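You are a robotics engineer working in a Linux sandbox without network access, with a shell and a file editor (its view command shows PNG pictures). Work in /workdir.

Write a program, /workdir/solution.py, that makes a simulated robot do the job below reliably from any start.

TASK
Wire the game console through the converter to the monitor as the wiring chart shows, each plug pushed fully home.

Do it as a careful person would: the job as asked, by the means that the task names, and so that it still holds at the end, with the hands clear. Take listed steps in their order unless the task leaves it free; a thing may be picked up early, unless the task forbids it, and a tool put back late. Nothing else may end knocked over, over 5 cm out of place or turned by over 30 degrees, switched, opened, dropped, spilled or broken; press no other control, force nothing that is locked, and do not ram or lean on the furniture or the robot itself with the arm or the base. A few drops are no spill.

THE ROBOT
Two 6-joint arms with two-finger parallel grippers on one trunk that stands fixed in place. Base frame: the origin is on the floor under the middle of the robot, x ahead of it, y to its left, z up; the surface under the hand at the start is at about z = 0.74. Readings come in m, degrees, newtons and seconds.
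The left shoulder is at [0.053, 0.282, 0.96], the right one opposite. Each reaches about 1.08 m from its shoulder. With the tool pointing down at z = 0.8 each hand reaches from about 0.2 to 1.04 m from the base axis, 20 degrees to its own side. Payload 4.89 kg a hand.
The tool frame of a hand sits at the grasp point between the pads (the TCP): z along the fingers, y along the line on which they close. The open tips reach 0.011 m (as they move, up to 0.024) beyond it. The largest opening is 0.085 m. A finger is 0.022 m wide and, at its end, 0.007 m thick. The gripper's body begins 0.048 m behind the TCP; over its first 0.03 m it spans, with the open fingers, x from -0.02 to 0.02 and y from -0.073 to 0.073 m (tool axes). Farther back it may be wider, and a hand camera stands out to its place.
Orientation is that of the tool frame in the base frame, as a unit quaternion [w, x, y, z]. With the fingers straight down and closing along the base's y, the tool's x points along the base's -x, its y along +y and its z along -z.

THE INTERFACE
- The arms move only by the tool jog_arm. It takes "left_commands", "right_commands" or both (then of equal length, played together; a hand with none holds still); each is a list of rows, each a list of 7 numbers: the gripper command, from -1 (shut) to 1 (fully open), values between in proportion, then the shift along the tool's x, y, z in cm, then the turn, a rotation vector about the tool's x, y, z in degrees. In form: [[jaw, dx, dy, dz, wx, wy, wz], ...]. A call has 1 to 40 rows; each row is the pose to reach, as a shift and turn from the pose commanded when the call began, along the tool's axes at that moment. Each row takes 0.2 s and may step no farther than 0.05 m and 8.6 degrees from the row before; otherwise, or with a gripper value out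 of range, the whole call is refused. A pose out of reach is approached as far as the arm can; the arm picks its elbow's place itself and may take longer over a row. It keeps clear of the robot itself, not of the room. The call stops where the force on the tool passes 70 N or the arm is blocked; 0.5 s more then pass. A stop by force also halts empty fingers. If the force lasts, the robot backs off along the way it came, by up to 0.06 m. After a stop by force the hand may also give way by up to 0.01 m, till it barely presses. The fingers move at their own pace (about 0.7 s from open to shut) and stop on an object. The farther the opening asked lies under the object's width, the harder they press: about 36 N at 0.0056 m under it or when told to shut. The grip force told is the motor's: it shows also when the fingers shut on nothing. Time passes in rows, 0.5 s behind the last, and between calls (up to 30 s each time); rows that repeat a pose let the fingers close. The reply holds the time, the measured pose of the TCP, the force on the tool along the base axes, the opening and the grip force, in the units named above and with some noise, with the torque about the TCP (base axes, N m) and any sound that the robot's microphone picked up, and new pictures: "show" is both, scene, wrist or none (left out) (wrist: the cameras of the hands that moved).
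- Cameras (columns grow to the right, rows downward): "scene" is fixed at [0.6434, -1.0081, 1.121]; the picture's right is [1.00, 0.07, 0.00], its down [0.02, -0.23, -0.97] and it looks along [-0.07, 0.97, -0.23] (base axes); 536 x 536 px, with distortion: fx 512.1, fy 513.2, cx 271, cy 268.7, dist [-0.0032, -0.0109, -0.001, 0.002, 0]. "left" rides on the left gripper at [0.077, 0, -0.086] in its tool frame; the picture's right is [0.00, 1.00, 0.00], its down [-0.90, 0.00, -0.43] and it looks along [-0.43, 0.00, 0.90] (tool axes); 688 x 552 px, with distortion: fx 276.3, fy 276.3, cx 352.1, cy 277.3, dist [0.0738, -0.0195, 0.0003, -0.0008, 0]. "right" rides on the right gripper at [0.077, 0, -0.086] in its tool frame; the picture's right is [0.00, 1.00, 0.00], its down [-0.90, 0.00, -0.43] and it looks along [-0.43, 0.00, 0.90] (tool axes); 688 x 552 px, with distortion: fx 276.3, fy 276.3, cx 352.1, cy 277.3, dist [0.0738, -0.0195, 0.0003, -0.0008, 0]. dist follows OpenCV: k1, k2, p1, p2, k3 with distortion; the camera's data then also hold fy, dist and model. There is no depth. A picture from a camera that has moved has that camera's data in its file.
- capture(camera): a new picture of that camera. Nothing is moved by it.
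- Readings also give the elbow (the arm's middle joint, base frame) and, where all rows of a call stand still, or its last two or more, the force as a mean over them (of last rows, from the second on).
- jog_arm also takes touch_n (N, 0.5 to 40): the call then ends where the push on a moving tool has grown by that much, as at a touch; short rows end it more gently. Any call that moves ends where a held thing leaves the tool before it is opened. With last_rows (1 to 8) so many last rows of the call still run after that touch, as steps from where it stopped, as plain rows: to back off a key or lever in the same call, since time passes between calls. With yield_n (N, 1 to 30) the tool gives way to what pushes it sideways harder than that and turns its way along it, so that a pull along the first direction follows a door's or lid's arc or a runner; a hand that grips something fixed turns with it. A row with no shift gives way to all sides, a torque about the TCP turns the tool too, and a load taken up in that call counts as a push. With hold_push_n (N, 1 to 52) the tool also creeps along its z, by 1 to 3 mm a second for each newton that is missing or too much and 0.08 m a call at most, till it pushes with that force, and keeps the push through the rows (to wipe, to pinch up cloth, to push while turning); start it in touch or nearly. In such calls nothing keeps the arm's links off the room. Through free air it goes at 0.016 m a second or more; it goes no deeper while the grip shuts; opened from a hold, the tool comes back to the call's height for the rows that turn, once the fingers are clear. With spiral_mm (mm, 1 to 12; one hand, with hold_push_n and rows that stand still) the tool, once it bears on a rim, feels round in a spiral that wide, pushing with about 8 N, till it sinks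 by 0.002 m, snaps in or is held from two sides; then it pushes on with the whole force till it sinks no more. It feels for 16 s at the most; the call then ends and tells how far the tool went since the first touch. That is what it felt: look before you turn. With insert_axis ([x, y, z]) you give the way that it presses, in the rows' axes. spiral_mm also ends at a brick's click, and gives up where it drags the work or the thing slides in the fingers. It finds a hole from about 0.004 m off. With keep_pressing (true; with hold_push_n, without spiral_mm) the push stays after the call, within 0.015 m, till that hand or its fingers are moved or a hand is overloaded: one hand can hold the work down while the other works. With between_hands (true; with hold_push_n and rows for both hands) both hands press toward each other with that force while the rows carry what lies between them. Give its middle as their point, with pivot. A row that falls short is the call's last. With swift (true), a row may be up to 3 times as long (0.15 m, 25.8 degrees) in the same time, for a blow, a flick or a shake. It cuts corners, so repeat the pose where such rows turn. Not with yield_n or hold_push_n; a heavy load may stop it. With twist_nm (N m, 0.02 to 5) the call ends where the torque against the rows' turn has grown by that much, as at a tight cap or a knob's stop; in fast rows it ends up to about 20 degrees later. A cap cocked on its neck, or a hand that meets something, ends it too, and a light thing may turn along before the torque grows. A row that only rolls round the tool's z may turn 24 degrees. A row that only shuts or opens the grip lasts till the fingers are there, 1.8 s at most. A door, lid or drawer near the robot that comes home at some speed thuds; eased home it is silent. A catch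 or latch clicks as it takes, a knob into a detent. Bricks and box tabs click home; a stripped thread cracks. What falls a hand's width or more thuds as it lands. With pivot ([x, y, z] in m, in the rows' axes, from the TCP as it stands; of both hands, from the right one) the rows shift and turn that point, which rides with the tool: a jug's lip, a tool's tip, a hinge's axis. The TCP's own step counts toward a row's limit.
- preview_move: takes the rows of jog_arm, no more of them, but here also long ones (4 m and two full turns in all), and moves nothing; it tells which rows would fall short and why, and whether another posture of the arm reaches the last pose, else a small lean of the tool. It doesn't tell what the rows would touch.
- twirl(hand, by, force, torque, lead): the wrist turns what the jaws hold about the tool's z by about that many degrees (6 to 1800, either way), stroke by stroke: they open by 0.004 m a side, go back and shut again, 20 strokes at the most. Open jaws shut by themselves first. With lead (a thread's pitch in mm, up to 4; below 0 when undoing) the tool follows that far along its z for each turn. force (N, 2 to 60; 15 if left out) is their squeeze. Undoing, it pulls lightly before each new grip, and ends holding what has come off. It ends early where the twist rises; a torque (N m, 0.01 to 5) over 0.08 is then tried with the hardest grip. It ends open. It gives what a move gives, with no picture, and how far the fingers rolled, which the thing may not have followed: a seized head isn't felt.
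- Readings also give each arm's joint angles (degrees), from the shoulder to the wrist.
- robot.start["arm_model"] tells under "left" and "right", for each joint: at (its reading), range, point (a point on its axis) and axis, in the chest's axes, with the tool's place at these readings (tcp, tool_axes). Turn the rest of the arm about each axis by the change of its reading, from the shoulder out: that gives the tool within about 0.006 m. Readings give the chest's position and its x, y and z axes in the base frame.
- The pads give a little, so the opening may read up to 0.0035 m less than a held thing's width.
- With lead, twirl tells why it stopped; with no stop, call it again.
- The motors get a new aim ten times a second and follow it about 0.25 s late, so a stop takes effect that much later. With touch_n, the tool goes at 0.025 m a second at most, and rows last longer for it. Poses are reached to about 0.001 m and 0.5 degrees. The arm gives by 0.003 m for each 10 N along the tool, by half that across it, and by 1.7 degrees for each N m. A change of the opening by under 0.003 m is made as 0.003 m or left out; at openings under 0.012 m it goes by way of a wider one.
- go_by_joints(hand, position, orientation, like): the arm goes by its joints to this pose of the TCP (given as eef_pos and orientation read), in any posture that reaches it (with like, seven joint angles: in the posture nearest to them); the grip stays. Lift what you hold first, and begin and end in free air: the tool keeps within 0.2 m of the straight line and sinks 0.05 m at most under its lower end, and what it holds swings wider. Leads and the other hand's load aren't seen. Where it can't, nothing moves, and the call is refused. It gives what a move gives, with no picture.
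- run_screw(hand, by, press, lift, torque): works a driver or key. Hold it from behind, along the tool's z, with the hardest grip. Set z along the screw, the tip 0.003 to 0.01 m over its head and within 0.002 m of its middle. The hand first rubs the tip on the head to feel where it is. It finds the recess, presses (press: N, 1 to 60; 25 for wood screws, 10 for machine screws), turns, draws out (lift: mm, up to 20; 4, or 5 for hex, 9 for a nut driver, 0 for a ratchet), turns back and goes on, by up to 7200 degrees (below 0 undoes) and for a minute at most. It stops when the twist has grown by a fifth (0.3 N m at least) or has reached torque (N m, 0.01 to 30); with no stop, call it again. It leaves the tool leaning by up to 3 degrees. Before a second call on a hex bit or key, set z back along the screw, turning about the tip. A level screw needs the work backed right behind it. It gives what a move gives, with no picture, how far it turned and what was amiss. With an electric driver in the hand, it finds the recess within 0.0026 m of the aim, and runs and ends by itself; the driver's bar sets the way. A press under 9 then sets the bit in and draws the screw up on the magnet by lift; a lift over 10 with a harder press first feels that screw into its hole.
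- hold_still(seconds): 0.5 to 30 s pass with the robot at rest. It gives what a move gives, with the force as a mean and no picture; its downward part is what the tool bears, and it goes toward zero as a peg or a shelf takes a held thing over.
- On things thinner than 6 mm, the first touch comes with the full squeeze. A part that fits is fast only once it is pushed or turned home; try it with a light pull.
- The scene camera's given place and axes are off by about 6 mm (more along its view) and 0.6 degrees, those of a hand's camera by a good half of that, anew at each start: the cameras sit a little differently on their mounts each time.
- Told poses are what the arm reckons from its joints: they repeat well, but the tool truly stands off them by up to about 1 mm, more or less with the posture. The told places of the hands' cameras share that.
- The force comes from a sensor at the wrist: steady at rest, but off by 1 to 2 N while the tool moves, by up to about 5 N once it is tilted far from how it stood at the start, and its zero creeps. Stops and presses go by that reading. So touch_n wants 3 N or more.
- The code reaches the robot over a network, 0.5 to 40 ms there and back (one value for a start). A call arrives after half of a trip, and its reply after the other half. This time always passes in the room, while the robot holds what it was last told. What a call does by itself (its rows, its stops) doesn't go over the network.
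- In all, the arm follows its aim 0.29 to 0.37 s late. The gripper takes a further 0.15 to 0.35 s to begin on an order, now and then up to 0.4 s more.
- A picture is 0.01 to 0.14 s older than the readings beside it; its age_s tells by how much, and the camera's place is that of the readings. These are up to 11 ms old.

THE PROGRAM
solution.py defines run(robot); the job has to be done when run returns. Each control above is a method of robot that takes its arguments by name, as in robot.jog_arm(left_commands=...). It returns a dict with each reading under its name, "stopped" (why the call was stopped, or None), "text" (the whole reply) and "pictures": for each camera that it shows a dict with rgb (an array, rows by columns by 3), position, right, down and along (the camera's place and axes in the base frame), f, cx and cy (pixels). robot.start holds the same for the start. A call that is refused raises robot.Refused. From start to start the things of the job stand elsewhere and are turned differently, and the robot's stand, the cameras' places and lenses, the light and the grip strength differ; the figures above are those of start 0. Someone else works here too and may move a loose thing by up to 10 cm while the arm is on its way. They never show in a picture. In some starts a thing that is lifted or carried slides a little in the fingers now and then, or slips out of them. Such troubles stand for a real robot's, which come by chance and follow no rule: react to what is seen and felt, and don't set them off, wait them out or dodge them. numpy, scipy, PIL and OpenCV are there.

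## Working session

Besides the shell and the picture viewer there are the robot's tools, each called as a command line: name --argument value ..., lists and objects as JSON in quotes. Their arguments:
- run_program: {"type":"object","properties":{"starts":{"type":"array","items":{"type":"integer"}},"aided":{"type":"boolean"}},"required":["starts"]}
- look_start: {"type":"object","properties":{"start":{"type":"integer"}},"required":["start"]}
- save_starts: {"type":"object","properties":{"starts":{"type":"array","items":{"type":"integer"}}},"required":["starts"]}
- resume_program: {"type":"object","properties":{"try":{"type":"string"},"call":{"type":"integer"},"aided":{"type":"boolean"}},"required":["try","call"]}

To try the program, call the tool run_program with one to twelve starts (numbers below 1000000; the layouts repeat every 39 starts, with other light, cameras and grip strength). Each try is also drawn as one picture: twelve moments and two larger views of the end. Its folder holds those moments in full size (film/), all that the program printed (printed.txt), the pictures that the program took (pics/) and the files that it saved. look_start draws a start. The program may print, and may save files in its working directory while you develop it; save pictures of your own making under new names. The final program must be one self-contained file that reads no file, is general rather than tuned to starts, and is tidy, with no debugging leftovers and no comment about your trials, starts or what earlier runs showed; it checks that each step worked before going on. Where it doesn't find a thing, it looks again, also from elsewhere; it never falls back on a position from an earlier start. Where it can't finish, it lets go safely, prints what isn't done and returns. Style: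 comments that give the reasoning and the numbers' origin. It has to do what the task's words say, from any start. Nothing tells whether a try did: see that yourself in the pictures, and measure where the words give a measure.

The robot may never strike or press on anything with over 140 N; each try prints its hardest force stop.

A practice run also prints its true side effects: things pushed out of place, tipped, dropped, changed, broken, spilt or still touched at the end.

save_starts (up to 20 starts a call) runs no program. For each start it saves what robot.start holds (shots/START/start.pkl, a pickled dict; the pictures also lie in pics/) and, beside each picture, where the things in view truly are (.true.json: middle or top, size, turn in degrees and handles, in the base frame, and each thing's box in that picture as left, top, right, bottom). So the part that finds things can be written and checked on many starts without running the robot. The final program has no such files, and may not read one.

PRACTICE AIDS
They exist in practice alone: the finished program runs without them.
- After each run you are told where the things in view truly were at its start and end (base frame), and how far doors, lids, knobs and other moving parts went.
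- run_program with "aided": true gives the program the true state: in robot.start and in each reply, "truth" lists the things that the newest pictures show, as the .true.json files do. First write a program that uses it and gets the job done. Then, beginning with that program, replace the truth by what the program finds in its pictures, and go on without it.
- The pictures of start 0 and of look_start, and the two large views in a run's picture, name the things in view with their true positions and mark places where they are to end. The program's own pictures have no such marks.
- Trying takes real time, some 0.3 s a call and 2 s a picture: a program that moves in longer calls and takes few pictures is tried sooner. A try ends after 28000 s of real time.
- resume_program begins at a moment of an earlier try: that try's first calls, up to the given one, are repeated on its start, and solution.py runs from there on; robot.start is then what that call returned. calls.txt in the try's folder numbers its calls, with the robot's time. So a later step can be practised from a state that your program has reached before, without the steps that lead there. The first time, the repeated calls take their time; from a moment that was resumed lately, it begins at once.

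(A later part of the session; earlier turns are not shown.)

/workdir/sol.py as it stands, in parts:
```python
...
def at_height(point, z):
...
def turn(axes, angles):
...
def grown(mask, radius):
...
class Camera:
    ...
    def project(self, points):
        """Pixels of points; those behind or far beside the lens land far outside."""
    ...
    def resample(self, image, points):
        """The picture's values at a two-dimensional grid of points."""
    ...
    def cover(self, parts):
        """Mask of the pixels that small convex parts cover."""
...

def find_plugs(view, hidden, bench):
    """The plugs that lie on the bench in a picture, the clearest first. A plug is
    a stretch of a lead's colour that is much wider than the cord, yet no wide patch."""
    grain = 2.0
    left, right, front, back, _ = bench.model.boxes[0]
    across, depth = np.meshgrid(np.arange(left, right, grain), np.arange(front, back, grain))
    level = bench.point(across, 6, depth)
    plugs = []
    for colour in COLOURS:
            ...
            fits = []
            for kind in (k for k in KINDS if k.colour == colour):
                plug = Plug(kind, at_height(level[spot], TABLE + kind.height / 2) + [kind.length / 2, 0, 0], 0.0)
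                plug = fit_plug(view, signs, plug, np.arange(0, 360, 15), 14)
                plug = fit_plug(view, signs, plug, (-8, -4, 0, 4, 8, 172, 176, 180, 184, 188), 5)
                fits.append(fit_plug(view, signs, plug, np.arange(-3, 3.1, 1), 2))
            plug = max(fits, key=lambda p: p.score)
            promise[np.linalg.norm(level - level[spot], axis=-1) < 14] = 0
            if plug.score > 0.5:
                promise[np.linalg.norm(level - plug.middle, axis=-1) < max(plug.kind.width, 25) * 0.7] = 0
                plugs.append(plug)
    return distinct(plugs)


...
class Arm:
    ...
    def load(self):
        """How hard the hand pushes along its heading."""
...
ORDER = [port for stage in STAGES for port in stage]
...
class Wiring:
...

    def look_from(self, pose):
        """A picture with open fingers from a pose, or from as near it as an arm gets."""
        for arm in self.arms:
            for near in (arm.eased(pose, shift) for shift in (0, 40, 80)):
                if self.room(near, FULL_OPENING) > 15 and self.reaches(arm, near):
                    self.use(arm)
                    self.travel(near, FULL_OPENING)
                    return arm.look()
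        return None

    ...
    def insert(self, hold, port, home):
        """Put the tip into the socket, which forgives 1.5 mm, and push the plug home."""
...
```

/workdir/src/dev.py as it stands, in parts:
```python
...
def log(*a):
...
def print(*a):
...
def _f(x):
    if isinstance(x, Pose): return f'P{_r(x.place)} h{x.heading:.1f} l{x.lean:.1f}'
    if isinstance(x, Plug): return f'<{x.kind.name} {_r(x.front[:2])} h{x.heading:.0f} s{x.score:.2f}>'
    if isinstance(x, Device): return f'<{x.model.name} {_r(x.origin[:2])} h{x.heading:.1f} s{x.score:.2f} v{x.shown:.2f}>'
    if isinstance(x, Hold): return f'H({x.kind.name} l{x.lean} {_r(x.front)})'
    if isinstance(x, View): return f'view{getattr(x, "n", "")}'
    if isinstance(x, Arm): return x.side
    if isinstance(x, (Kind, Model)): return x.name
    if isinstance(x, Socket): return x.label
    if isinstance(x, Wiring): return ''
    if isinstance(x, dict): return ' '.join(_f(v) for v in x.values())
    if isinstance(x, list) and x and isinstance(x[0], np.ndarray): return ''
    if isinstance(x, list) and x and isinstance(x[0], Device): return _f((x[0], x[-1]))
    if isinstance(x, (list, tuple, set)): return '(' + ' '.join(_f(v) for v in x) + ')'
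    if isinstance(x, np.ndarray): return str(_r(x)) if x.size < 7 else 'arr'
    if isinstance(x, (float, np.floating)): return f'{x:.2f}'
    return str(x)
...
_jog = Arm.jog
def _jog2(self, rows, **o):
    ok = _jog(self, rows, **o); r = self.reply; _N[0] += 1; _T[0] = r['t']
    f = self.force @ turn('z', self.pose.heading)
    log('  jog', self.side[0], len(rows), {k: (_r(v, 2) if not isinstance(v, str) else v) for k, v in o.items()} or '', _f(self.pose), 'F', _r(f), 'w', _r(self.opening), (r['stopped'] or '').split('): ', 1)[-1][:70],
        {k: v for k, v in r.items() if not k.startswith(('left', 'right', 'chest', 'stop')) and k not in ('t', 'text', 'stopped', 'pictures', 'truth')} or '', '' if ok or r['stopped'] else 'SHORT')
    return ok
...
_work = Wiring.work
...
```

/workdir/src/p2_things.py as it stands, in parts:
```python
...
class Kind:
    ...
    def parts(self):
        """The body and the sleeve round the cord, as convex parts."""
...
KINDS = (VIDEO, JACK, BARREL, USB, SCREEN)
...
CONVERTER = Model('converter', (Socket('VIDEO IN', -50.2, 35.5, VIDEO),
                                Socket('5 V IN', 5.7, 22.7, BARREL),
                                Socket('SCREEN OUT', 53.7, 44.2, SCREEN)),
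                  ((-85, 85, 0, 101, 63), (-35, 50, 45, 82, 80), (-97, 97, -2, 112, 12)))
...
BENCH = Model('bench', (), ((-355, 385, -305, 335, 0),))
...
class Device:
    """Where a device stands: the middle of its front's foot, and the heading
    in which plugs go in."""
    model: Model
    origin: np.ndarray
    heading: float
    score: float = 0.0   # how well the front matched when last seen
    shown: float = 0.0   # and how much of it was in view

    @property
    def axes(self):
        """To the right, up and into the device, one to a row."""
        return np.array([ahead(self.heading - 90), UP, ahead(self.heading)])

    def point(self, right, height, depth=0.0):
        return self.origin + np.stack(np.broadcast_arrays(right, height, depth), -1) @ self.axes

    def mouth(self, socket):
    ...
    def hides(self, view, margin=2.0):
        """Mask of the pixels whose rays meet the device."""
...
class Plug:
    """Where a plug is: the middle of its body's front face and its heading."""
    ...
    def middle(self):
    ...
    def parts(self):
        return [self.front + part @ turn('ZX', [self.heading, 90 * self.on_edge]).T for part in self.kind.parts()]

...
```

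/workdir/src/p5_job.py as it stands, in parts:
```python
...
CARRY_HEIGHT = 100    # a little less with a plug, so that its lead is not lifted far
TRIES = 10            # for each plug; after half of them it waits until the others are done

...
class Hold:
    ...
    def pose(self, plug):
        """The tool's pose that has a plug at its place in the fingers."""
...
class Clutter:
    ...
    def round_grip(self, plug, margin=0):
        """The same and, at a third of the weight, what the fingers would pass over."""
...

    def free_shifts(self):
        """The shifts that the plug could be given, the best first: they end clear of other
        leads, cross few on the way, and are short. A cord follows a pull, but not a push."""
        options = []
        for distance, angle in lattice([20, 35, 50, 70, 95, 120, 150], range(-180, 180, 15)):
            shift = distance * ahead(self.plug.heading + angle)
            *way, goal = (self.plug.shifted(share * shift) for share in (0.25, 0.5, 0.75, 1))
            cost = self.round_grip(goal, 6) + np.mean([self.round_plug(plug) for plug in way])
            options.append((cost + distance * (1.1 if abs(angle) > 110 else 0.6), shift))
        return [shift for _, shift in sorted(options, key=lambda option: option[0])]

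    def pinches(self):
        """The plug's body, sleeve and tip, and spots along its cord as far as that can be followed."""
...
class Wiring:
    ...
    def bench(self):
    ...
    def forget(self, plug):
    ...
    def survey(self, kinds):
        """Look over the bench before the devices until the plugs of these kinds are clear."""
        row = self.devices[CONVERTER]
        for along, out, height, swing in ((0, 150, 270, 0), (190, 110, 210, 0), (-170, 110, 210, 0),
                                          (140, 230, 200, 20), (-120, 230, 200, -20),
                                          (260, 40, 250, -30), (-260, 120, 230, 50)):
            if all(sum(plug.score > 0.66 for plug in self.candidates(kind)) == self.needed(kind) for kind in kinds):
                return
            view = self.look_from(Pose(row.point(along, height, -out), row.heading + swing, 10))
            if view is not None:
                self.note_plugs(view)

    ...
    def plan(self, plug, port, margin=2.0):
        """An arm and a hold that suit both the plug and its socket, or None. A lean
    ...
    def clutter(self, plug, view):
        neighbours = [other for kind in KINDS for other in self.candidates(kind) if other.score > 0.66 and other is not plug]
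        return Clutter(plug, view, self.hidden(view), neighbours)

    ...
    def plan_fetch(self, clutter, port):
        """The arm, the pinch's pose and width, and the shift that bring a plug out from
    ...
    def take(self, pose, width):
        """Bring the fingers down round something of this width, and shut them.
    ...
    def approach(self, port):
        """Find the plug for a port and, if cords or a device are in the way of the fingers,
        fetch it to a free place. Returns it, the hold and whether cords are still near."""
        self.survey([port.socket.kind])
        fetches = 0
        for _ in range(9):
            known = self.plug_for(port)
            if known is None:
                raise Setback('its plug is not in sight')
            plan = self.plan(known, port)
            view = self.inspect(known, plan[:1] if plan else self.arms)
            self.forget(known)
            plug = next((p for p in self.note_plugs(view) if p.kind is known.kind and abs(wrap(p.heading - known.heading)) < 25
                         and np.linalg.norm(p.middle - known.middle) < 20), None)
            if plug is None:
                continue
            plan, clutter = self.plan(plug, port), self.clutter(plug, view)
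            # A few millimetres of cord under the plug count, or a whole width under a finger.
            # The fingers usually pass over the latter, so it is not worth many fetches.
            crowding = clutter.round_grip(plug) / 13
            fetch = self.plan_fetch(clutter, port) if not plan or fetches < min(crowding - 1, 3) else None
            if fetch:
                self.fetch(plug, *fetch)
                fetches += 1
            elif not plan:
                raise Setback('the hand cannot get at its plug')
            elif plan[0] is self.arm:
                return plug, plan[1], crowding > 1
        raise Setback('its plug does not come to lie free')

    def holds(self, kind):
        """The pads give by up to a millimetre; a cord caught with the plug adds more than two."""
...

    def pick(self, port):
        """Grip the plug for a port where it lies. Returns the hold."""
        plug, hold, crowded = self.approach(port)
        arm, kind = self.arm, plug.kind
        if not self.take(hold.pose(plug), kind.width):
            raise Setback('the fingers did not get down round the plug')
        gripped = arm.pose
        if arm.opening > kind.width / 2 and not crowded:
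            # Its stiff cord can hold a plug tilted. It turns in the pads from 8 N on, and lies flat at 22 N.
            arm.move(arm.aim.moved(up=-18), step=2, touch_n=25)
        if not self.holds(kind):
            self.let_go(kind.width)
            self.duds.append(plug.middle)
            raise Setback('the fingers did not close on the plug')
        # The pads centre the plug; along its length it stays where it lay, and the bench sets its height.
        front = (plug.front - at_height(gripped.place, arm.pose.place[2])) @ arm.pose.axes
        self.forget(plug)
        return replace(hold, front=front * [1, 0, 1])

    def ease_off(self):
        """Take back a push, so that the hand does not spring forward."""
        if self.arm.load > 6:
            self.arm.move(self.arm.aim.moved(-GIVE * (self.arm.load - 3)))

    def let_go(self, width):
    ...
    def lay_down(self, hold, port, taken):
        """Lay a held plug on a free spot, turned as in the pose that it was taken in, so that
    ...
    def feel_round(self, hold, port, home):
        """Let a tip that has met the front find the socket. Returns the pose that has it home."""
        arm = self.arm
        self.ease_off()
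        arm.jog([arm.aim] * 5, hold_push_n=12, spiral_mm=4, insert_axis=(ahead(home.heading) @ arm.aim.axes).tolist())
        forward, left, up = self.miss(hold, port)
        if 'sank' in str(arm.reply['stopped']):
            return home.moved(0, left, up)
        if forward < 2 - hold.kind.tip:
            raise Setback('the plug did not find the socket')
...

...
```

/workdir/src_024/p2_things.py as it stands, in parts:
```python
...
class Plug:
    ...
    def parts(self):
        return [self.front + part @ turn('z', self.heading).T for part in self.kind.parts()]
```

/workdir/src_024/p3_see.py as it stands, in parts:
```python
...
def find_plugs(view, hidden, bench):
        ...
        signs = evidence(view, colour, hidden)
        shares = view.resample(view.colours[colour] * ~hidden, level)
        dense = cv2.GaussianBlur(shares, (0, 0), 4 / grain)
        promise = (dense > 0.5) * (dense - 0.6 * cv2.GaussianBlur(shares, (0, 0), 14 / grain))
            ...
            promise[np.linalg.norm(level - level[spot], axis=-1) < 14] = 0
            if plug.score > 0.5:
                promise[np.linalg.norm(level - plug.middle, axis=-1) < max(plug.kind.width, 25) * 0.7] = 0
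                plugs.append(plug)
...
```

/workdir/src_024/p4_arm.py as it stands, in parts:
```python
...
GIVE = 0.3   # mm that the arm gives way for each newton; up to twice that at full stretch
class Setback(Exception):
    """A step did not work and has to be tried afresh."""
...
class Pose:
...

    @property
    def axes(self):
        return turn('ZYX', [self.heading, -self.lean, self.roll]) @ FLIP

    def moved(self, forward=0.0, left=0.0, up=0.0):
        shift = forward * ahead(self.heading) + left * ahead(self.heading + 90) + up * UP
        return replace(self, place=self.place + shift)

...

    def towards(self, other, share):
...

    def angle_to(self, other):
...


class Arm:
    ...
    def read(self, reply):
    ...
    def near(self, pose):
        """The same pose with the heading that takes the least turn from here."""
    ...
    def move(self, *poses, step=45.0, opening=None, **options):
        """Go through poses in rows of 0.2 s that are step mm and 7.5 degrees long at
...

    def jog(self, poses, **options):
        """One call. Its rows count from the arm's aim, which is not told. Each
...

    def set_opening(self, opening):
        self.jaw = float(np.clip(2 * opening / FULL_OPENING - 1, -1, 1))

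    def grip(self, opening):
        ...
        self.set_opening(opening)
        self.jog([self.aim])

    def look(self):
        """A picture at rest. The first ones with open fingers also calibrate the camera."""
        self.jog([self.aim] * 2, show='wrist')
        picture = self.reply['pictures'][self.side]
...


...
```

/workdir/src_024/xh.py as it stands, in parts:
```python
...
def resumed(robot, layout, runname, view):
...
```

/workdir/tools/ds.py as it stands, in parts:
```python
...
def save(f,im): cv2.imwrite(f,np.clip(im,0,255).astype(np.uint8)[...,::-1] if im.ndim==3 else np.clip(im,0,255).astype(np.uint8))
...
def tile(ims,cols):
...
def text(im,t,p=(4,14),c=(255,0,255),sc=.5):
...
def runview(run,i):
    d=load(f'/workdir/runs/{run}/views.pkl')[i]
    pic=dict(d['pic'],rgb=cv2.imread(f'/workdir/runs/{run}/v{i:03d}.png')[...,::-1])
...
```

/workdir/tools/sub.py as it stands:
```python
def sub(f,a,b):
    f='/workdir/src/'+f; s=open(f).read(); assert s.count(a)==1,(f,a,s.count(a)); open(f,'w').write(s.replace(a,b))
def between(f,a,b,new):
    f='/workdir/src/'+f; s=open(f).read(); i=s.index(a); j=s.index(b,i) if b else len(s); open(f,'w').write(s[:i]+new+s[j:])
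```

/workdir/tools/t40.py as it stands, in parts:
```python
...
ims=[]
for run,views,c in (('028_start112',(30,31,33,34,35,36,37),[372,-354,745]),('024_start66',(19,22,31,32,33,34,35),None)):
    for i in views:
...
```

View /workdir/view/a.png

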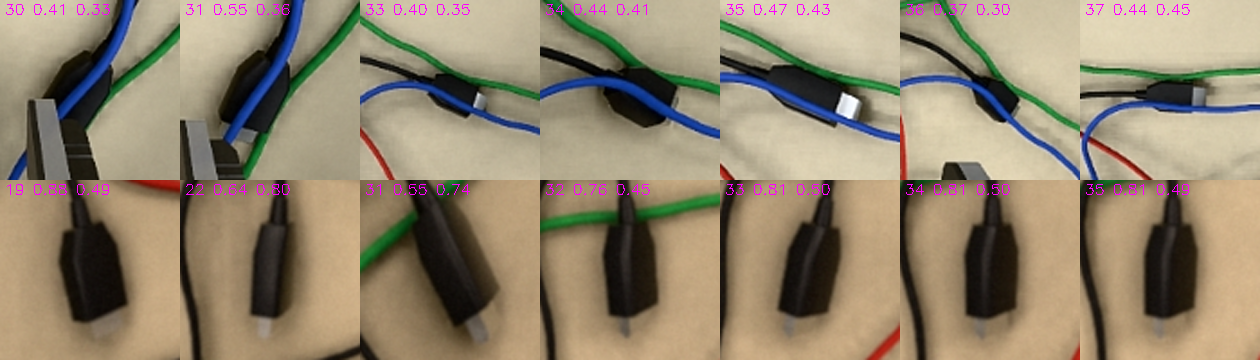

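```bash
cd /workdir && cat > /tmp/e4.py <<'EOF'
import sys; sys.path.insert(0,'/workdir/tools')
from sub import *
sub('p2_things.py','''    score: float = 0.0
    on_edge: bool = False
''','''    score: float = 0.0
''')
sub('p2_things.py',"return [self.front + part @ turn('ZX', [self.heading, 90 * self.on_edge]).T for part in self.kind.parts()]","return [self.front + part @ turn('z', self.heading).T for part in self.kind.parts()]")
EOF
python /tmp/e4.py; ./build.sh; cat > tools/t41.py <<'EOF'
from ds import *
import sol, inspect as I, sys
src=I.getsource(sol.find_plugs).replace('plug.score > 0.5:','plug.score > 0.25:').replace('plugs.append(plug)','plugs.append(plug); plug.known=abs(signs)[grown(view.cover(plug.parts()),2)].mean(); plug.hid=(hidden|~view.clear)[grown(view.cover(plug.parts()),2)].mean()').replace('def find_plugs','def fp')
exec(src,sol.__dict__)
P={str(p):p for p in ORDER}
res=[]
runs=sorted(glob.glob('runs/02[148]_*'))[int(sys.argv[1])::2]
for r in runs:
    run=os.path.basename(r); V=load(r+'/views.pkl')
    for i,d in enumerate(V):
        if len(d['seated'])<6 or d['by'] not in('look_from','inspect') or (run=='028_start112' and i>45): continue
        v=runview(run,i); hidden=np.zeros(v.shape,bool)
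        for dv in v.devices.values(): hidden|=dv.hides(v)
        seated=[P[s] for s in d['seated']]
        hidden|=grown(v.cover([part for p in seated for part in Plug(p.socket.kind,v.devices[p.model].mouth(p.socket),v.devices[p.model].heading).parts()]),3)
        for p in sol.fp(v,hidden,replace(v.devices[CONVERTER],model=BENCH)):
            need=sum(q.socket.kind is p.kind and q not in seated for q in ORDER)
            x,y=v.project(p.middle).astype(int); im=np.pad(v.rgb,((200,200),(200,200),(0,0)))[y+160:y+240,x+160:x+240]
            res.append((run,i,p.kind.name,need,float(p.score),float(p.known),float(p.hid),p.middle[:2],im))
pickle.dump(res,open(f'view/fp{sys.argv[1]}.pkl','wb'))
EOF
(timeout 560 python tools/t41.py 0 2>&1 | tail -3) & timeout 560 python tools/t41.py 1 2>&1 | tail -3; wait
cat > tools/t42.py <<'EOF'
from ds import *
R=load('view/fp0.pkl')+load('view/fp1.pkl')
print(len(R),len({r[:2] for r in R}))
for k in KINDS:
    F=[r for r in R if r[2]==k.name and r[3]==0]
    if F:
        s=np.array([r[4] for r in F]); n=np.array([r[4]/max(r[5]+r[6],.5) for r in F])
        print(k.name,len(F),'raw',np.percentile(s,[50,90,100]).round(2),'norm',np.percentile(n,[50,90,100]).round(2))
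for r in R:
    if r[0]=='028_start112' and r[2]=='screen': print(r[1],np.round(r[4:7],2),r[7].round(),round(r[4]/max(r[5]+r[6],.5),2))
F=sorted([r for r in R if r[3]==0],key=lambda r:-r[4]/max(r[5]+r[6],.5))[:36]
save('view/a.png',tile([text(cv2.resize(r[8],(106,106)),f'{r[2][:3]} {r[4]:.2f} {r[4]/max(r[5]+r[6],.5):.2f}',sc=.4) for r in F if r[8].shape[:2]==(80,80)],12))
EOF
python tools/t42.py
```

```text
Traceback (most recent call last):
  File "/workdir/tools/t42.py", line 2, in <module>
    R=load('view/fp0.pkl')+load('view/fp1.pkl')
      ~~~~^^^^^^^^^^^^^^^^
  File "/workdir/tools/ds.py", line 3, in load
    def load(f): return pickle.load(open(f,'rb'))
                                    ~~~~^^^^^^^^
FileNotFoundError: [Errno 2] No such file or directory: 'view/fp0.pkl'
```

View /workdir/view/a.png

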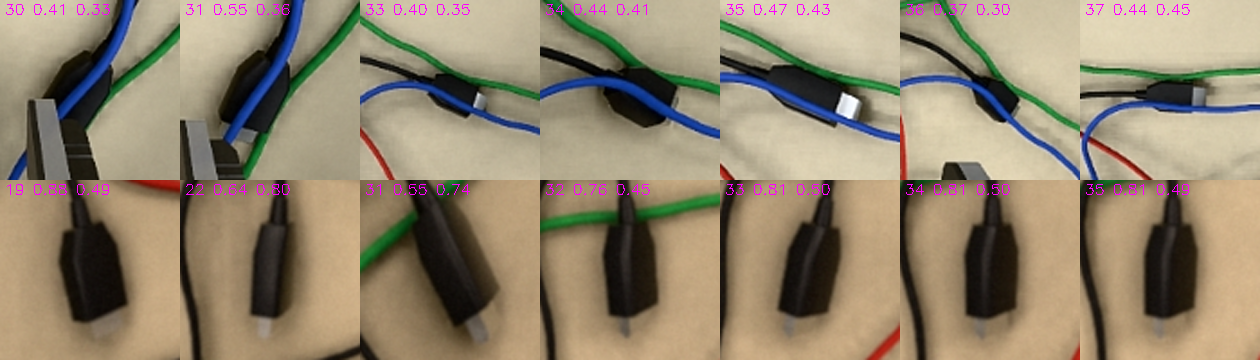

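```bash
cd /workdir && sed -i "s/^runs=.*/cv2.setNumThreads(1); import time; T0=time.time()\nruns=sorted(glob.glob('runs\/02[148]_*'),reverse=True)[int(sys.argv[1])::2]/; s/if len(d\['seated'\])<6 or/if time.time()-T0>400 or len(d['seated'])<7 or/; s/and i>45)/and i>39) or (run=='024_start66' and i>34)/" tools/t41.py && export OMP_NUM_THREADS=1 OPENBLAS_NUM_THREADS=1 && (timeout 560 python tools/t41.py 0 2>&1 | tail -3 &  timeout 560 python tools/t41.py 1 2>&1 | tail -3; wait); python tools/t42.py
```

```text
Traceback (most recent call last):
  File "/workdir/tools/t42.py", line 2, in <module>
    R=load('view/fp0.pkl')+load('view/fp1.pkl')
                           ~~~~^^^^^^^^^^^^^^^^
  File "/workdir/tools/ds.py", line 3, in load
    def load(f): return pickle.load(open(f,'rb'))
                                    ~~~~^^^^^^^^
FileNotFoundError: [Errno 2] No such file or directory: 'view/fp1.pkl'
```

View /workdir/view/a.png

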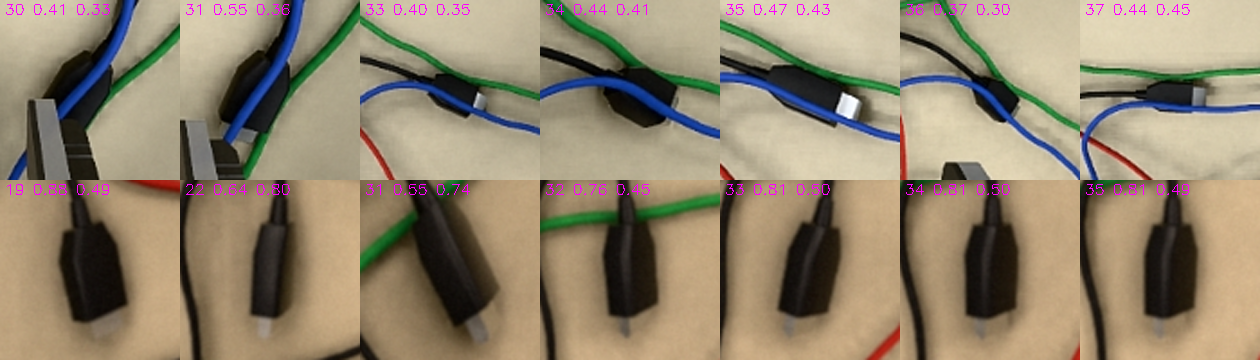

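```bash
cd /workdir && sed -i "s/^        v=runview(run,i); hidden/        print(run,i,len(V),round(time.time()-T0),flush=True)\n        v=runview(run,i); hidden/" tools/t41.py && sed -i "1a import faulthandler; faulthandler.dump_traceback_later(100,exit=True)" tools/t41.py && export OMP_NUM_THREADS=1 OPENBLAS_NUM_THREADS=1 && timeout 130 python tools/t41.py 1 2>&1 | tail -22; uptime; ps aux --sort=-%cpu | head -4 | cut -c1-200
```

```text
024_start39 39 40 30
021_start36 20 32 31
021_start36 21 32 32
021_start36 22 32 33
021_start36 24 32 35
021_start36 25 32 35
021_start36 26 32 36
021_start36 27 32 38
021_start36 28 32 38
021_start36 29 32 39
021_start36 30 32 41
021_start36 31 32 42
021_start22 30 45 42
021_start22 31 45 43
021_start22 32 45 45
021_start22 33 45 46
021_start22 34 45 48
021_start22 35 45 49
021_start22 36 45 50
021_start22 37 45 50
021_start22 38 45 52
021_start22 40 45 53
 19:12:28 up  6:25,  0 users,  load average: 1.45, 1.24, 0.67
USER       PID %CPU %MEM    VSZ   RSS TTY      STAT START   TIME COMMAND
root      8478  1.1  0.0      0     0 ?        I<   19:10   0:01 [kworker/1:2H-kblockd]
root         1  0.4  0.3  66008 13936 ?        S<Ll 12:47   1:55 /process_api --firecracker-init --addr 0.0.0.0:2024 --max-ws-buffer-size 32768 --block-local-connections --log-vsock-port 5002 --contro
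```

```bash
cd /workdir && free -m | head -2; cat > tools/t43.py <<'EOF'
from ds import *
import resource; resource.setrlimit(resource.RLIMIT_AS,(3<<30,3<<30))
import faulthandler; faulthandler.enable()
P={str(p):p for p in ORDER}
V=load('runs/021_start22/views.pkl')
for i in (40,41,42,43,44):
    d=V[i]; print(i,d['by'],d['pose'],flush=True)
    v=runview('021_start22',i); hidden=np.zeros(v.shape,bool)
    for dv in v.devices.values(): hidden|=dv.hides(v)
    seated=[P[s] for s in d['seated']]
    hidden|=grown(v.cover([part for p in seated for part in Plug(p.socket.kind,v.devices[p.model].mouth(p.socket),v.devices[p.model].heading).parts()]),3)
    print(len(find_plugs(v,hidden,replace(v.devices[CONVERTER],model=BENCH))),flush=True)
EOF
timeout 100 python tools/t43.py 2>&1 | tail -20; echo rc $?; dmesg 2>/dev/null | tail -3; sed -n 95,167p src/p1_hand.py
```

```text
               total        used        free      shared  buff/cache   available
Mem:            3984         242        3842          13          47        3742
40 look_from (array([510. , 166. , 869.4]), np.float64(35.15762295243481), np.float64(9.758441782703386), np.float64(0.037078848833410394))
0
41 look_from (array([658. , -15.1, 870.2]), np.float64(44.979993312570414), np.float64(9.87194084703486), np.float64(0.1375099794045877))
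0
42 look_from (array([ 821.1, -166.4,  870.5]), np.float64(42.1627366427969), np.float64(10.276974177202776), np.float64(-0.14836911005543418))
0
43 look_from (array([ 576.6,  -95.9, 1009.3]), np.float64(44.94171225757201), np.float64(15.090586488854338), np.float64(0.10171873667000832))
1
44 look_from (array([ 654.8,  -18.6, 1009.9]), np.float64(45.288851336120544), np.float64(62.022633701722704), np.float64(-0.4922519763760836))
0
rc 0
                    [[7.0, 42.45, 10.15], [-6.0, 42.45, 10.15]],
                    [[-10.65, 42.5, 5.0], [-10.65, 42.5, -22.0]],
                    [[11.0, 13.5, -49.35], [11.0, 8.5, -49.35]],
                    [[10.95, 6.3, -49.72], [10.86, 1.3, -51.02]]])
MOUNT_PLACE = np.array([76.8, 0.0, -86.2])   # the camera's nominal place and axes
MOUNT_AXES = turn('zy', [90, -25.48])


def calibrate_mount(pictures):
    """The camera's true place and axes in the tool frame, from pictures with
    the fingers open. The told ones are off by some 3 mm, twice what a socket
    forgives; the gripper's own outline fixes them to a few tenths."""
    points, tangents = [], []
    for (start, end), count in zip(OUTLINE, (5, 8, 14, 8, 8)):
        for mirror in (np.array([1, 1, 1]), np.array([1, -1, 1])):
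            steps = (np.arange(count)[:, None] + 0.5) / count
            points.append((start + steps * (end - start)) * mirror)
            tangents.append(np.tile((end - start) * mirror * mirror[1], (count, 1)))
    points, tangents = np.vstack(points), np.vstack(tangents)

    def mounted(error):
        twist = Rotation.from_rotvec(error[3:6], degrees=True).as_matrix()
        return Camera(pictures[0], MOUNT_PLACE + error[:3], MOUNT_AXES @ twist)

    camera = mounted(np.zeros(6))
    along = camera.project(points + 0.01 * tangents) - camera.project(points)
    outward = along[:, ::-1] * [-1, 1] / np.linalg.norm(along, axis=1)[:, None]
    greys = [ndimage.gaussian_filter(p['rgb'].mean(2), 0.7) for p in pictures]

    # First the shift with the best dark-to-bright step all round the outline.
    shifts = lattice(np.arange(-8, 8.1, 0.8), np.arange(-6.4, 6.5, 0.8), np.arange(-11, 11.1, 1.0))
    pixels = camera.project(points - shifts[:, None])
    contrast = 0
    for grey in greys:
        soft = ndimage.gaussian_filter(np.sqrt(grey), 1.2)
        step = sample(soft, pixels + 3 * outward) - sample(soft, pixels - 3 * outward)
        contrast = contrast + np.clip(step, -1, 3).sum(1)
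    error = np.r_[shifts[np.argmax(contrast)], np.zeros(4)]

    # Then all six freedoms, and a seventh for blur that fattens the outline.
    spread = np.array([2.4, 1.8, 3.5, 0.22, 0.22, 0.22, 0.2])
    for reach in (5.0, 3.5, 2.0):
        pixels = mounted(error).project(points)
        offsets = np.arange(-reach, reach + 0.01, 0.25)
        lines = pixels[:, None] + offsets[:, None] * outward[:, None]
        edges, weights = [], []
        for grey in greys:
            slope = sample(grey, lines + outward[:, None]) - sample(grey, lines - outward[:, None])
            peak, height = slope.argmax(1), slope.max(1)
            crest = np.maximum(slope - height[:, None] / 2, 0) * (abs(offsets - offsets[peak, None]) < 2)
            edges.append(pixels + outward * (crest @ offsets / (crest.sum(1) + 1e-9))[:, None])
            weights.append((height > 18) & (peak > 0) & (peak < len(offsets) - 1))
        edges, weights = np.array(edges), np.array(weights) / (0.2 * np.sqrt(len(greys)))

        def misfit(trial):
            gaps = ((edges - mounted(trial).project(points)) * outward).sum(-1) - trial[6]
            return np.r_[(tempered(gaps, 0.5) * weights).ravel(), trial / spread]

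        error = optimize.least_squares(misfit, error).x
    camera = mounted(error)
    return camera.place, camera.axes


class View(Camera):
    """A picture of a hand camera, placed by the tool's pose and the mount."""

    def __init__(self, picture, tcp, tool_axes, mount, opening):
        super().__init__(picture, tcp + tool_axes @ mount[0], tool_axes @ mount[1])
        self.tcp, self.tool_axes, self.opening = tcp, tool_axes, opening
        self.rgb = picture['rgb'].astype(np.float32)
        own = self.cover([tcp + part @ tool_axes.T for part in gripper_parts(opening)])
        self.clear = ~grown(own, 3)   # where the hand is not in the way
        self.colours = lead_colours(self.rgb, self.clear)
```

```bash
cd /workdir && sed -i "/faulthandler/d; /print(run,i,len(V)/d; s/x+160:x+240\]/x+160:x+240].astype(np.uint8)/; s/T0>400/T0>240/" tools/t41.py && export OMP_NUM_THREADS=1 OPENBLAS_NUM_THREADS=1 && (timeout 400 python tools/t41.py 0 2>&1 | tail -3 &  timeout 400 python tools/t41.py 1 2>&1 | tail -3; wait); python tools/t42.py
```

```text
600 104
video 7 raw [0.26 0.36 0.36] norm [0.3  0.36 0.36]
sound 190 raw [0.41 0.47 0.57] norm [0.44 0.53 0.66]
round power 63 raw [0.4  0.46 0.63] norm [0.42 0.52 0.71]
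screen 227 raw [0.33 0.37 0.6 ] norm [0.34 0.38 0.61]
33 [0.41 0.45 0.  ] [ 374. -354.] 0.81
33 [0.34 0.98 0.  ] [ 401. -754.] 0.34
33 [0.33 0.98 0.  ] [ 441. -754.] 0.34
33 [0.33 0.98 0.  ] [ 472. -754.] 0.33
33 [0.32 0.98 0.  ] [ 525. -761.] 0.33
33 [0.32 0.98 0.  ] [ 491. -754.] 0.32
33 [0.29 0.98 0.  ] [ 380. -764.] 0.3
34 [0.44 0.51 0.  ] [ 373. -351.] 0.87
34 [0.38 0.98 0.  ] [ 307. -757.] 0.39
34 [0.38 0.98 0.  ] [ 343. -757.] 0.38
34 [0.38 0.98 0.  ] [ 362. -757.] 0.38
34 [0.37 0.99 0.  ] [ 290. -765.] 0.38
34 [0.37 0.98 0.  ] [ 382. -757.] 0.37
34 [0.36 0.98 0.  ] [ 420. -757.] 0.37
35 [0.48 0.56 0.  ] [ 372. -358.] 0.87
35 [0.25 0.97 0.  ] [ 426. -478.] 0.26
36 [0.44 0.74 0.  ] [410.  -3.] 0.6
36 [0.37 0.99 0.  ] [ 298. -756.] 0.37
36 [0.36 0.98 0.  ] [ 330. -756.] 0.37
36 [0.35 0.99 0.  ] [ 377. -757.] 0.35
37 [0.45 0.52 0.  ] [ 376. -358.] 0.85
37 [0.26 0.98 0.  ] [ 349. -757.] 0.26
38 [0.4  0.98 0.  ] [ 278. -765.] 0.4
38 [0.39 0.98 0.  ] [ 304. -765.] 0.4
38 [0.39 0.98 0.  ] [ 326. -761.] 0.4
```

View /workdir/view/a.png

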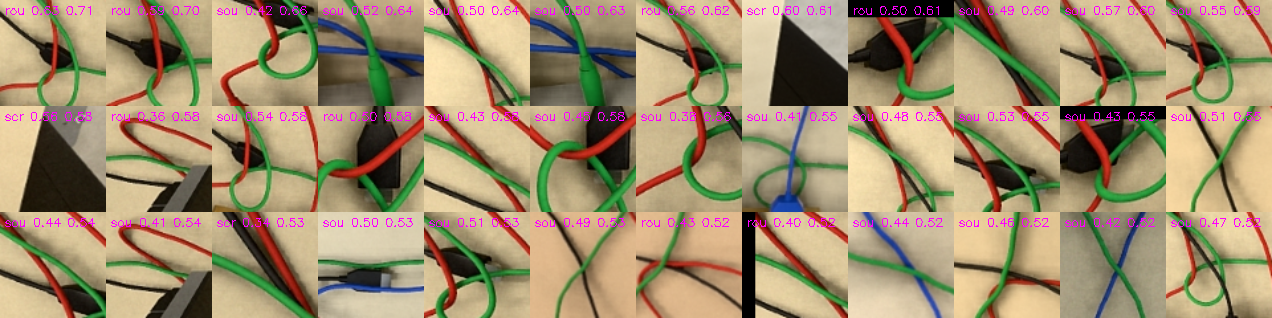

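```bash
cd /workdir && cat > /tmp/e5.py <<'EOF'
import sys; sys.path.insert(0,'/workdir/tools')
from sub import *
sub('p3_see.py','''            if plug.score > 0.5:
''','''            if plug.score > 0.25:   # what other cords cover does not count against it, up to a half
                plug.score /= max(uncovered[grown(view.cover(plug.parts()), 2)].mean(), 0.5)
            if plug.score > 0.52:
''')
sub('p3_see.py','''        shares = view.resample(view.colours[colour] * ~hidden, level)
''','''        uncovered = abs(signs) + (hidden | ~view.clear)
        shares = view.resample(view.colours[colour] * ~hidden, level)
''')
sub('p5_job.py',"other.score > 0.66","other.score > SURE")
sub('p5_job.py',"plug.score > 0.66","plug.score > SURE")
sub('p5_job.py',"TRIES = 10 ","SURE = 0.72           # a plug's score; bends and crossings of cords reach 0.7\nTRIES = 10 ")
EOF
python /tmp/e5.py; ./build.sh; python mv.py 3 0.62 024_start66:22,31,34; ./lg 024_start66 209 222 170
```

```text
[209] r 4 P[797,-183,827.1] h76.0 l-0.0 F [0,-0,-0.2] w 30.8 
[210] r 4 P[806,-145,832.3] h76.1 l0.1 F [-0,-0,0.2] w 30.8 
[211] VIEW 33 inspect
[211] note_plugs -> (<screen [805,-169.3] h64 s0.81>)
[211] clutter <screen [805,-169.3] h64 s0.81> 0
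[211] approach -> (<screen [805,-169.3] h64 s0.81> H(screen l10 [-14,0,25.6]) False)
[212] r 7 P[796,-186,784.5] h63.8 l9.7 F [0,-0,-0.3] w 30.8 
[213] r 6 T7 P[797,-186,768.0] h63.8 l9.7 F [0,-0,0.0] w 30.8 
[214] r 1 P[797,-186,768.1] h63.9 l10.0 F [0,-1,-0.1] w 11.2 
[215] r 10 T25 P[797,-186,767.4] h63.9 l10.0 F [0,-0,1.8] w 10.8 TOUCH
[216] r 1 P[797,-186,766.2] h63.9 l10.0 F [0,-0,-0.4] w 30.8 
[217] r 4 P[795,-189,826.9] h63.9 l10.0 F [0,-0,-0.6] w 30.8 
[217] PRINT monitor INPUT B: the fingers did not close on the plug
[217] next_port -> monitor INPUT B
[218] r 5 P[813,-151,831.5] h64.0 l-0.4 F [0,-0,0.3] w 30.8 
[219] VIEW 34 inspect
[219] note_plugs -> (<screen [809,-172.1] h65 s0.82>)
[219] clutter <screen [809,-172.1] h65 s0.82> 0
[219] approach -> (<screen [809,-172.1] h65 s0.82> H(screen l10 [-14,0,25.6]) False)
[220] r 6 P[801,-189,783.4] h64.8 l10.0 F [0,-0,-0.5] w 30.8 
[221] r 5 T7 P[801,-189,767.5] h64.8 l10.0 F [0,-0,-0.7] w 30.8 
[222] r 1 P[801,-189,767.4] h65.3 l10.0 F [0,-0,-0.7] w 11.2 
```

View /workdir/view/a.png

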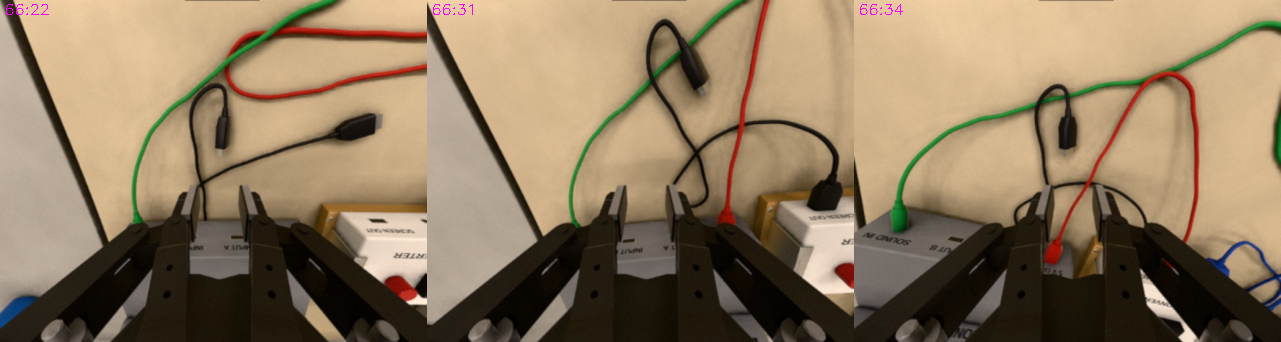

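```bash
cd /workdir && cat > /tmp/e6.py <<'EOF'
import sys; sys.path.insert(0,'/workdir/tools')
from sub import *
f='p5_job.py'
sub(f,'''    def free_shifts(self):''','''    @property
    def crowding(self):
        """Over 1 with a few millimetres of cord under the plug, or a cord all along under a finger."""
        return self.round_grip(self.plug) / 13

    def free_shifts(self):''')
sub(f,'''            # A few millimetres of cord under the plug count, or a whole width under a finger.
            # The fingers usually pass over the latter, so it is not worth many fetches.
            crowding = clutter.round_grip(plug) / 13
            fetch = self.plan_fetch(clutter, port) if not plan or fetches < min(crowding - 1, 3) else None
''','''            fetch = self.plan_fetch(clutter, port) if not plan or fetches < min(clutter.crowding - 1, 3) else None
''')
sub(f,"return plug, plan[1], crowding > 1","return clutter, plan[1]")
sub(f,"Returns it, the hold and whether cords are still near.","Returns the clutter round it and the hold.")
between(f,"    def pick(self, port):","    def ease_off(self):",'''    def press_flat(self):
        """Its stiff cord can hold a plug tilted. It turns in the pads from 8 N on, and lies flat
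        at 22 N. The hand rises at once, as it would bounce on the bench. Returns the height it got down to."""
        arm = self.arm
        arm.jog([arm.aim.moved(up=up) for up in (*range(-2, -19, -2), -10, -2)], touch_n=25, last_rows=2)
        return arm.pose.place[2] - 16

    def pick(self, port):
        """Grip the plug for a port where it lies. Returns the hold."""
        clutter, hold = self.approach(port)
        arm, plug, kind = self.arm, clutter.plug, hold.kind
        if not self.take(hold.pose(plug), kind.width):
            raise Setback('the fingers did not get down round the plug')
        gripped = arm.pose.place
        self.forget(plug)
        if not kind.round and abs(arm.opening - kind.height) < 1.5:
            # A tight bend in its cord stands a flat plug on edge, so the bend is undone.
            bend = clutter.pinches()[-1].heading - plug.heading
            self.lay_down(hold, port, replace(arm.aim, heading=arm.aim.heading + np.copysign(max(abs(bend), 90), bend)))
            raise Setback('the plug stood on edge')
        if arm.opening > kind.width / 2 and clutter.crowding < 1:
            gripped = at_height(gripped, self.press_flat())
        if not self.holds(kind):
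            arm.move(replace(arm.aim, place=gripped), step=4, touch_n=6)
            self.let_go(kind.width)
            self.duds.append(plug.middle)
            self.loose.append(plug)
            raise Setback('the fingers did not close on the plug')
        # The pads centre the plug; along its length it stays where it lay, and the bench sets its height.
        return replace(hold, front=(plug.front - gripped) @ arm.pose.axes * [1, 0, 1])

''')
between('p4_arm.py',"    def jog(self, poses, **options):","    def set_opening",'''    def jog(self, poses, mends=2, **options):
        """One call. Its rows count from the arm's aim, which is not told. Each
        arrival in free air shows the aim to within a millimetre, so they are averaged."""
        axes, goal = self.aim.axes, poses[-1]
        rows = [[self.jaw, *((pose.place - self.aim.place) @ axes / 10).tolist(),
                 *Rotation.from_matrix(axes.T @ pose.axes).as_rotvec(degrees=True).tolist()] for pose in poses]
        try:
            self.read(self.robot.jog_arm(**{self.side + '_commands': rows}, **options))
        except self.robot.Refused as refusal:
            raise Setback(f'a move was refused ({refusal})') from refusal
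        load = np.linalg.norm(self.force)
        miss = np.linalg.norm(goal.place - self.pose.place) - 2 * GIVE * load
        if not self.reply['stopped'] and 3 < miss < 15 and mends:
            # It may still be settling. If not, the aim was off: half a degree makes 6 mm over a long way.
            self.aim = goal if mends == 2 or load > 4 else self.pose
            return self.jog([goal] * 2, mends - 1)
        arrived = not self.reply['stopped'] and goal.angle_to(self.pose) < 3 and miss < 3
        if not arrived or 'hold_push_n' in options:
            goal, self.arrivals = self.pose, 1
        elif load < 4 and goal is not self.aim:
            self.arrivals = min(self.arrivals + 1, 4)
            goal = goal.towards(self.pose, 1 / self.arrivals)
        self.aim = goal
        return arrived

''')
sub('p4_arm.py',"        self.jog([self.aim])\n","        self.jog([self.aim], mends=0)\n")
sub('p4_arm.py',"self.jog([self.aim] * 2, show='wrist')","self.jog([self.aim] * 2, mends=0, show='wrist')")
sub(f,"arm.jog([arm.aim] * 5, hold_push_n","arm.jog([arm.aim] * 5, mends=0, hold_push_n")
sub('dev.py',"def _jog2(self, rows, **o):\n    ok = _jog(self, rows, **o)","def _jog2(self, rows, mends=2, **o):\n    ok = _jog(self, rows, mends, **o)")
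sub('dev.py',"    if isinstance(x, Arm)","    if isinstance(x, Clutter): return _f(x.plug)\n    if isinstance(x, Arm)")
EOF
python /tmp/e6.py; cat > src/x9.py <<'EOF'
def _run(robot):
    J = resumed(robot, 27, '024_start66', 32)
    log(_work(J))
EOF
./build.sh src/dev.py src/xh.py src/x9.py; python -c "import sol"
```

```text
(no output)
```

resume_program --try "024_start66" --call 209

```text
start 66: the program ran to its end; ended at 4973 s after 1440 calls; force stops 0; side effects: none; picture: runs/030_start66/film.png
truly, at the start (base frame, m): video lead middle [0.647, 0.132, 0.743]; video lead plug middle [0.644, -0.008, 0.747], turned -168.0 degrees; video lead plug middle [0.706, 0.005, 0.747], turned -168.0 degrees; sound lead middle [0.583, -0.051, 0.742]; sound lead plug middle [0.68, -0.252, 0.746], turned -148.0 degrees; sound lead plug middle [0.718, -0.229, 0.746], turned -148.0 degrees; power lead middle [0.747, -0.181, 0.743]; power lead plug middle [0.638, -0.117, 0.746], turned 51.0 degrees; power lead plug middle [0.666, -0.084, 0.745], turned 50.0 degrees; screen lead middle [0.913, -0.133, 0.742]; screen lead plug middle [0.775, -0.104, 0.745], turned 69.0 degrees; screen lead plug middle [0.79, -0.063, 0.745], turned 69.0 degrees; game console middle [0.73, 0.276, 0.774], turned -51.0 degrees; light switch rocker middle [0.908, 0.342, 1.193], turned to 7.0 degrees (shut -7.0, open 7.0); door lever middle [0.644, 0.66, 1.021], turned to -0.0 degrees (shut 0.0, open 40.0)
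truly, at the end (base frame, m): video lead middle [0.644, 0.129, 0.751]; video lead plug middle [0.72, 0.046, 0.774], turned -45.0 degrees; video lead plug middle [0.677, 0.163, 0.775], turned -48.0 degrees; sound lead middle [0.698, -0.099, 0.75]; sound lead plug middle [1.001, -0.186, 0.774], turned -45.0 degrees; sound lead plug middle [0.64, 0.216, 0.774], turned -49.0 degrees; power lead middle [0.745, -0.122, 0.758]; power lead plug middle [0.762, 0.01, 0.774], turned -45.0 degrees; power lead plug middle [0.881, -0.069, 0.774], turned -45.0 degrees; screen lead middle [0.841, -0.134, 0.748]; screen lead plug middle [0.796, -0.024, 0.774], turned -45.0 degrees; screen lead plug middle [0.828, -0.202, 0.751], turned -20.0 degrees; door lever middle [0.644, 0.66, 1.021], turned to -0.0 degrees (shut 0.0, open 40.0); door middle [0.44, 0.864, 0.999], turned to 0.0 degrees (shut 0.0, open 100.0)
truly, parts that move: light switch rocker turns from -7 (shut) to 7 (open) degrees: 7 at the start, 7 to 7 on the way, 7 at the end; door lever turns from 0 (shut) to 40 (open) degrees: -0 at the start, -0 to -0 on the way, -0 at the end; door turns from 0 (shut) to 100 (open) degrees: 0 at the start, 0 to 0 on the way, 0 at the end
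t 4972.6 seated 7
```

```bash
cd /workdir; ./sm '030*' | cut -c1-1500; ./lg 030_start66 0 45 170 | grep -v "note_plugs\|clutter" | head -70
```

```text
66(27): |0  [a device is not in sight] [a device is not in sight] [a device is not in sight] [a device is not in sight] [a device is not in sight] [a device is not in sight] [a device is not in sight] [a device is not in sight] [a device is not in sight] [a device is not in sight] [a device is not in sight] [a device is not in sight] [a device is not in sight] [a device is not in sight] [a device is not in sight] [a device is not in sight] [a device is not in sight] [a device is not in sight] [a device is not in sight] [a device is not in sight] [a device is not in sight] [a device is not in sight] [a device is not in sight] [a device is not in sight] [a device is not in sight] [a device is not in sight] [a device is not in sight] [a device is not in sight] [a device is not in sight] [a device is not in sight] [a device is not in sight] [a device is not in sight] [a device is not in sight] [a device is not in sight] [a device is not in sight] [a device is not in sight] [a device is not in sight] [a device is not in sight] [a device is not in sight] [a device is not in sight] [a device is not in sight] [a device is not in sight] [a device is not in sight] [a device is not in sight] [a device is not in sight] [a device is not in sight] [a device is not in sight] [a device is not in sight] [a device is not in sight] [a device is not in sight] [a device is not in sight] [a device is not in sight] [a device is not in sight] [a device is not in sight] [a device is not in sight] [a 
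[1] r 15 P[508,-83,1011.0] h19.9 l24.8 F [1,0,-0.9] w 84.8 
[2] VIEW 0 look_from
[2] search_devices -> <console [697,170.1] h41.4 s0.67 v0.98> <converter [968,-133.3] h45.0 s0.93 v0.36> <monitor [952,-118.1] h45.2 s0.93 v0.46>
[3] r 5 P[558,-224,1010.8] h19.8 l24.8 F [0,1,-0.8] w 84.8 
[4] VIEW 1 look_from
[4] search_devices -> <console [770,22.9] h45.3 s0.57 v0.97> <converter [895,-61.4] h46.4 s0.68 v1.00> <monitor [952,-117.5] h45.3 s0.96 v1.00>
[4] search_devices -> <console [770,22.9] h45.3 s0.57 v0.97> <converter [849,-78.1] h-6.5 s0.58 v0.51>
[5] r 9 P[459,117,1010.6] h45.3 l24.6 F [1,-0,-1.3] w 84.8 
[6] VIEW 2 look_from
[6] search_devices -> <console [697,171.6] h41.4 s0.68 v0.99> <converter [675,389.5] h-9.9 s0.60 v1.00>
[7] r 6 P[496,96,1010.4] h10.2 l24.9 F [0,1,-1.0] w 84.8 
[8] VIEW 3 look_from
[8] search_devices -> <console [697,170.5] h41.6 s0.67 v0.98> <converter [669,380.9] h-5.7 s0.52 v1.00>
[9] r 11 P[545,47,1009.9] h80.1 l25.3 F [0,-1,-1.2] w 84.8 
[10] VIEW 4 look_from
[10] search_devices -> <console [696,170.9] h40.8 s0.69 v0.99> <converter [838,-47.6] h43.0 s0.70 v0.36>
[11] r 6 P[598,149,1009.4] h45.5 l25.1 F [1,-0,-1.6] w 84.8 
[12] VIEW 5 look_from
[12] search_devices -> <console [722,187.9] h36.7 s0.46 v1.00> <converter [683,467.3] h10.4 s0.45 v0.67>
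[13] r 6 P[569,32,1010.1] h10.2 l25.1 F [0,1,-0.9] w 84.8 
[14] VIEW 6 look_from
[14] search_devices -> <console [655,218.7] h41.0 s0.94 v0.99> <converter [796,-70.4] h9.0 s0.52 v0.93>
[14] search_devices -> <converter [796,-70.4] h9.0 s0.52 v0.93>
[15] r 11 P[637,-35,1010.9] h80.4 l25.2 F [0,-0,-1.2] w 84.8 
[16] VIEW 7 look_from
[16] search_devices -> <converter [478,287.4] h40.6 s0.55 v1.00>
[17] r 6 P[599,-162,1010.9] h45.5 l25.3 F [1,0,-1.0] w 84.8 
[18] VIEW 8 look_from
[18] search_devices -> <converter [822,-27.2] h111.7 s0.60 v0.87>
[18] PRINT Setback: a device is not in sight
[19] r 4 P[669,-90,1009.7] h45.1 l24.9 F [1,-0,-1.0] w 84.8 
[20] VIEW 9 look_from
[20] search_devices -> <converter [839,-45.8] h45.5 s0.66 v0.40>
[21] r 3 P[722,-143,1010.5] h45.0 l24.9 F [1,0,-1.1] w 84.8 
[22] VIEW 10 look_from
[22] search_devices -> <converter [841,-48.7] h45.0 s0.65 v0.47>
[23] r 5 P[616,-38,1010.0] h45.5 l25.0 F [1,0,-1.1] w 84.8 
[24] VIEW 11 look_from
[24] search_devices -> <converter [842,-47.5] h44.7 s0.55 v0.36>
[25] r 6 P[652,-59,1010.1] h10.4 l24.9 F [0,1,-1.0] w 84.8 
[26] VIEW 12 look_from
[26] search_devices -> <converter [842,-48.8] h44.6 s0.66 v0.36>
[27] r 11 P[701,-107,1010.0] h80.4 l25.0 F [0,-0,-1.2] w 84.8 
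[28] VIEW 13 look_from
[28] search_devices -> <converter [836,-27.6] h102.0 s0.50 v0.80>
[29] r 6 P[754,-5,1009.9] h45.2 l25.1 F [1,-0,-1.6] w 84.8 
[30] VIEW 14 look_from
[30] search_devices -> <converter [867,-140.0] h-9.5 s0.38 v0.87>
[31] r 6 P[725,-122,1009.9] h10.2 l25.1 F [0,1,-1.3] w 84.8 
[32] VIEW 15 look_from
[32] search_devices -> <converter [840,-47.7] h44.5 s0.55 v0.38>
[33] r 11 P[637,-35,1009.7] h80.4 l24.9 F [0,-1,-1.3] w 84.8 
[34] VIEW 16 look_from
[34] search_devices -> <converter [482,279.6] h41.7 s0.54 v1.00>
[35] r 6 P[599,-162,1010.1] h45.4 l24.9 F [1,-0,-1.4] w 84.8 
[36] VIEW 17 look_from
[36] search_devices -> <converter [703,1.6] h13.7 s0.46 v0.94>
[36] PRINT Setback: a device is not in sight
[37] r 4 P[669,-90,1010.2] h45.3 l24.9 F [1,0,-1.0] w 84.8 
[38] VIEW 18 look_from
[38] search_devices -> <converter [840,-47.8] h44.9 s0.68 v0.38>
[39] r 3 P[723,-143,1010.2] h45.3 l24.9 F [1,0,-1.0] w 84.8 
[40] VIEW 19 look_from
[40] search_devices -> <converter [833,-25.0] h105.2 s0.55 v0.85>
[41] r 5 P[616,-38,1010.0] h45.3 l24.9 F [1,-0,-1.1] w 84.8 
[42] VIEW 20 look_from
[42] search_devices -> <converter [839,-47.9] h44.0 s0.57 v0.36>
[43] r 6 P[652,-58,1009.7] h10.2 l24.9 F [0,1,-1.3] w 84.8 
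[44] VIEW 21 look_from
[44] search_devices -> <converter [840,-48.5] h44.2 s0.69 v0.36>
```

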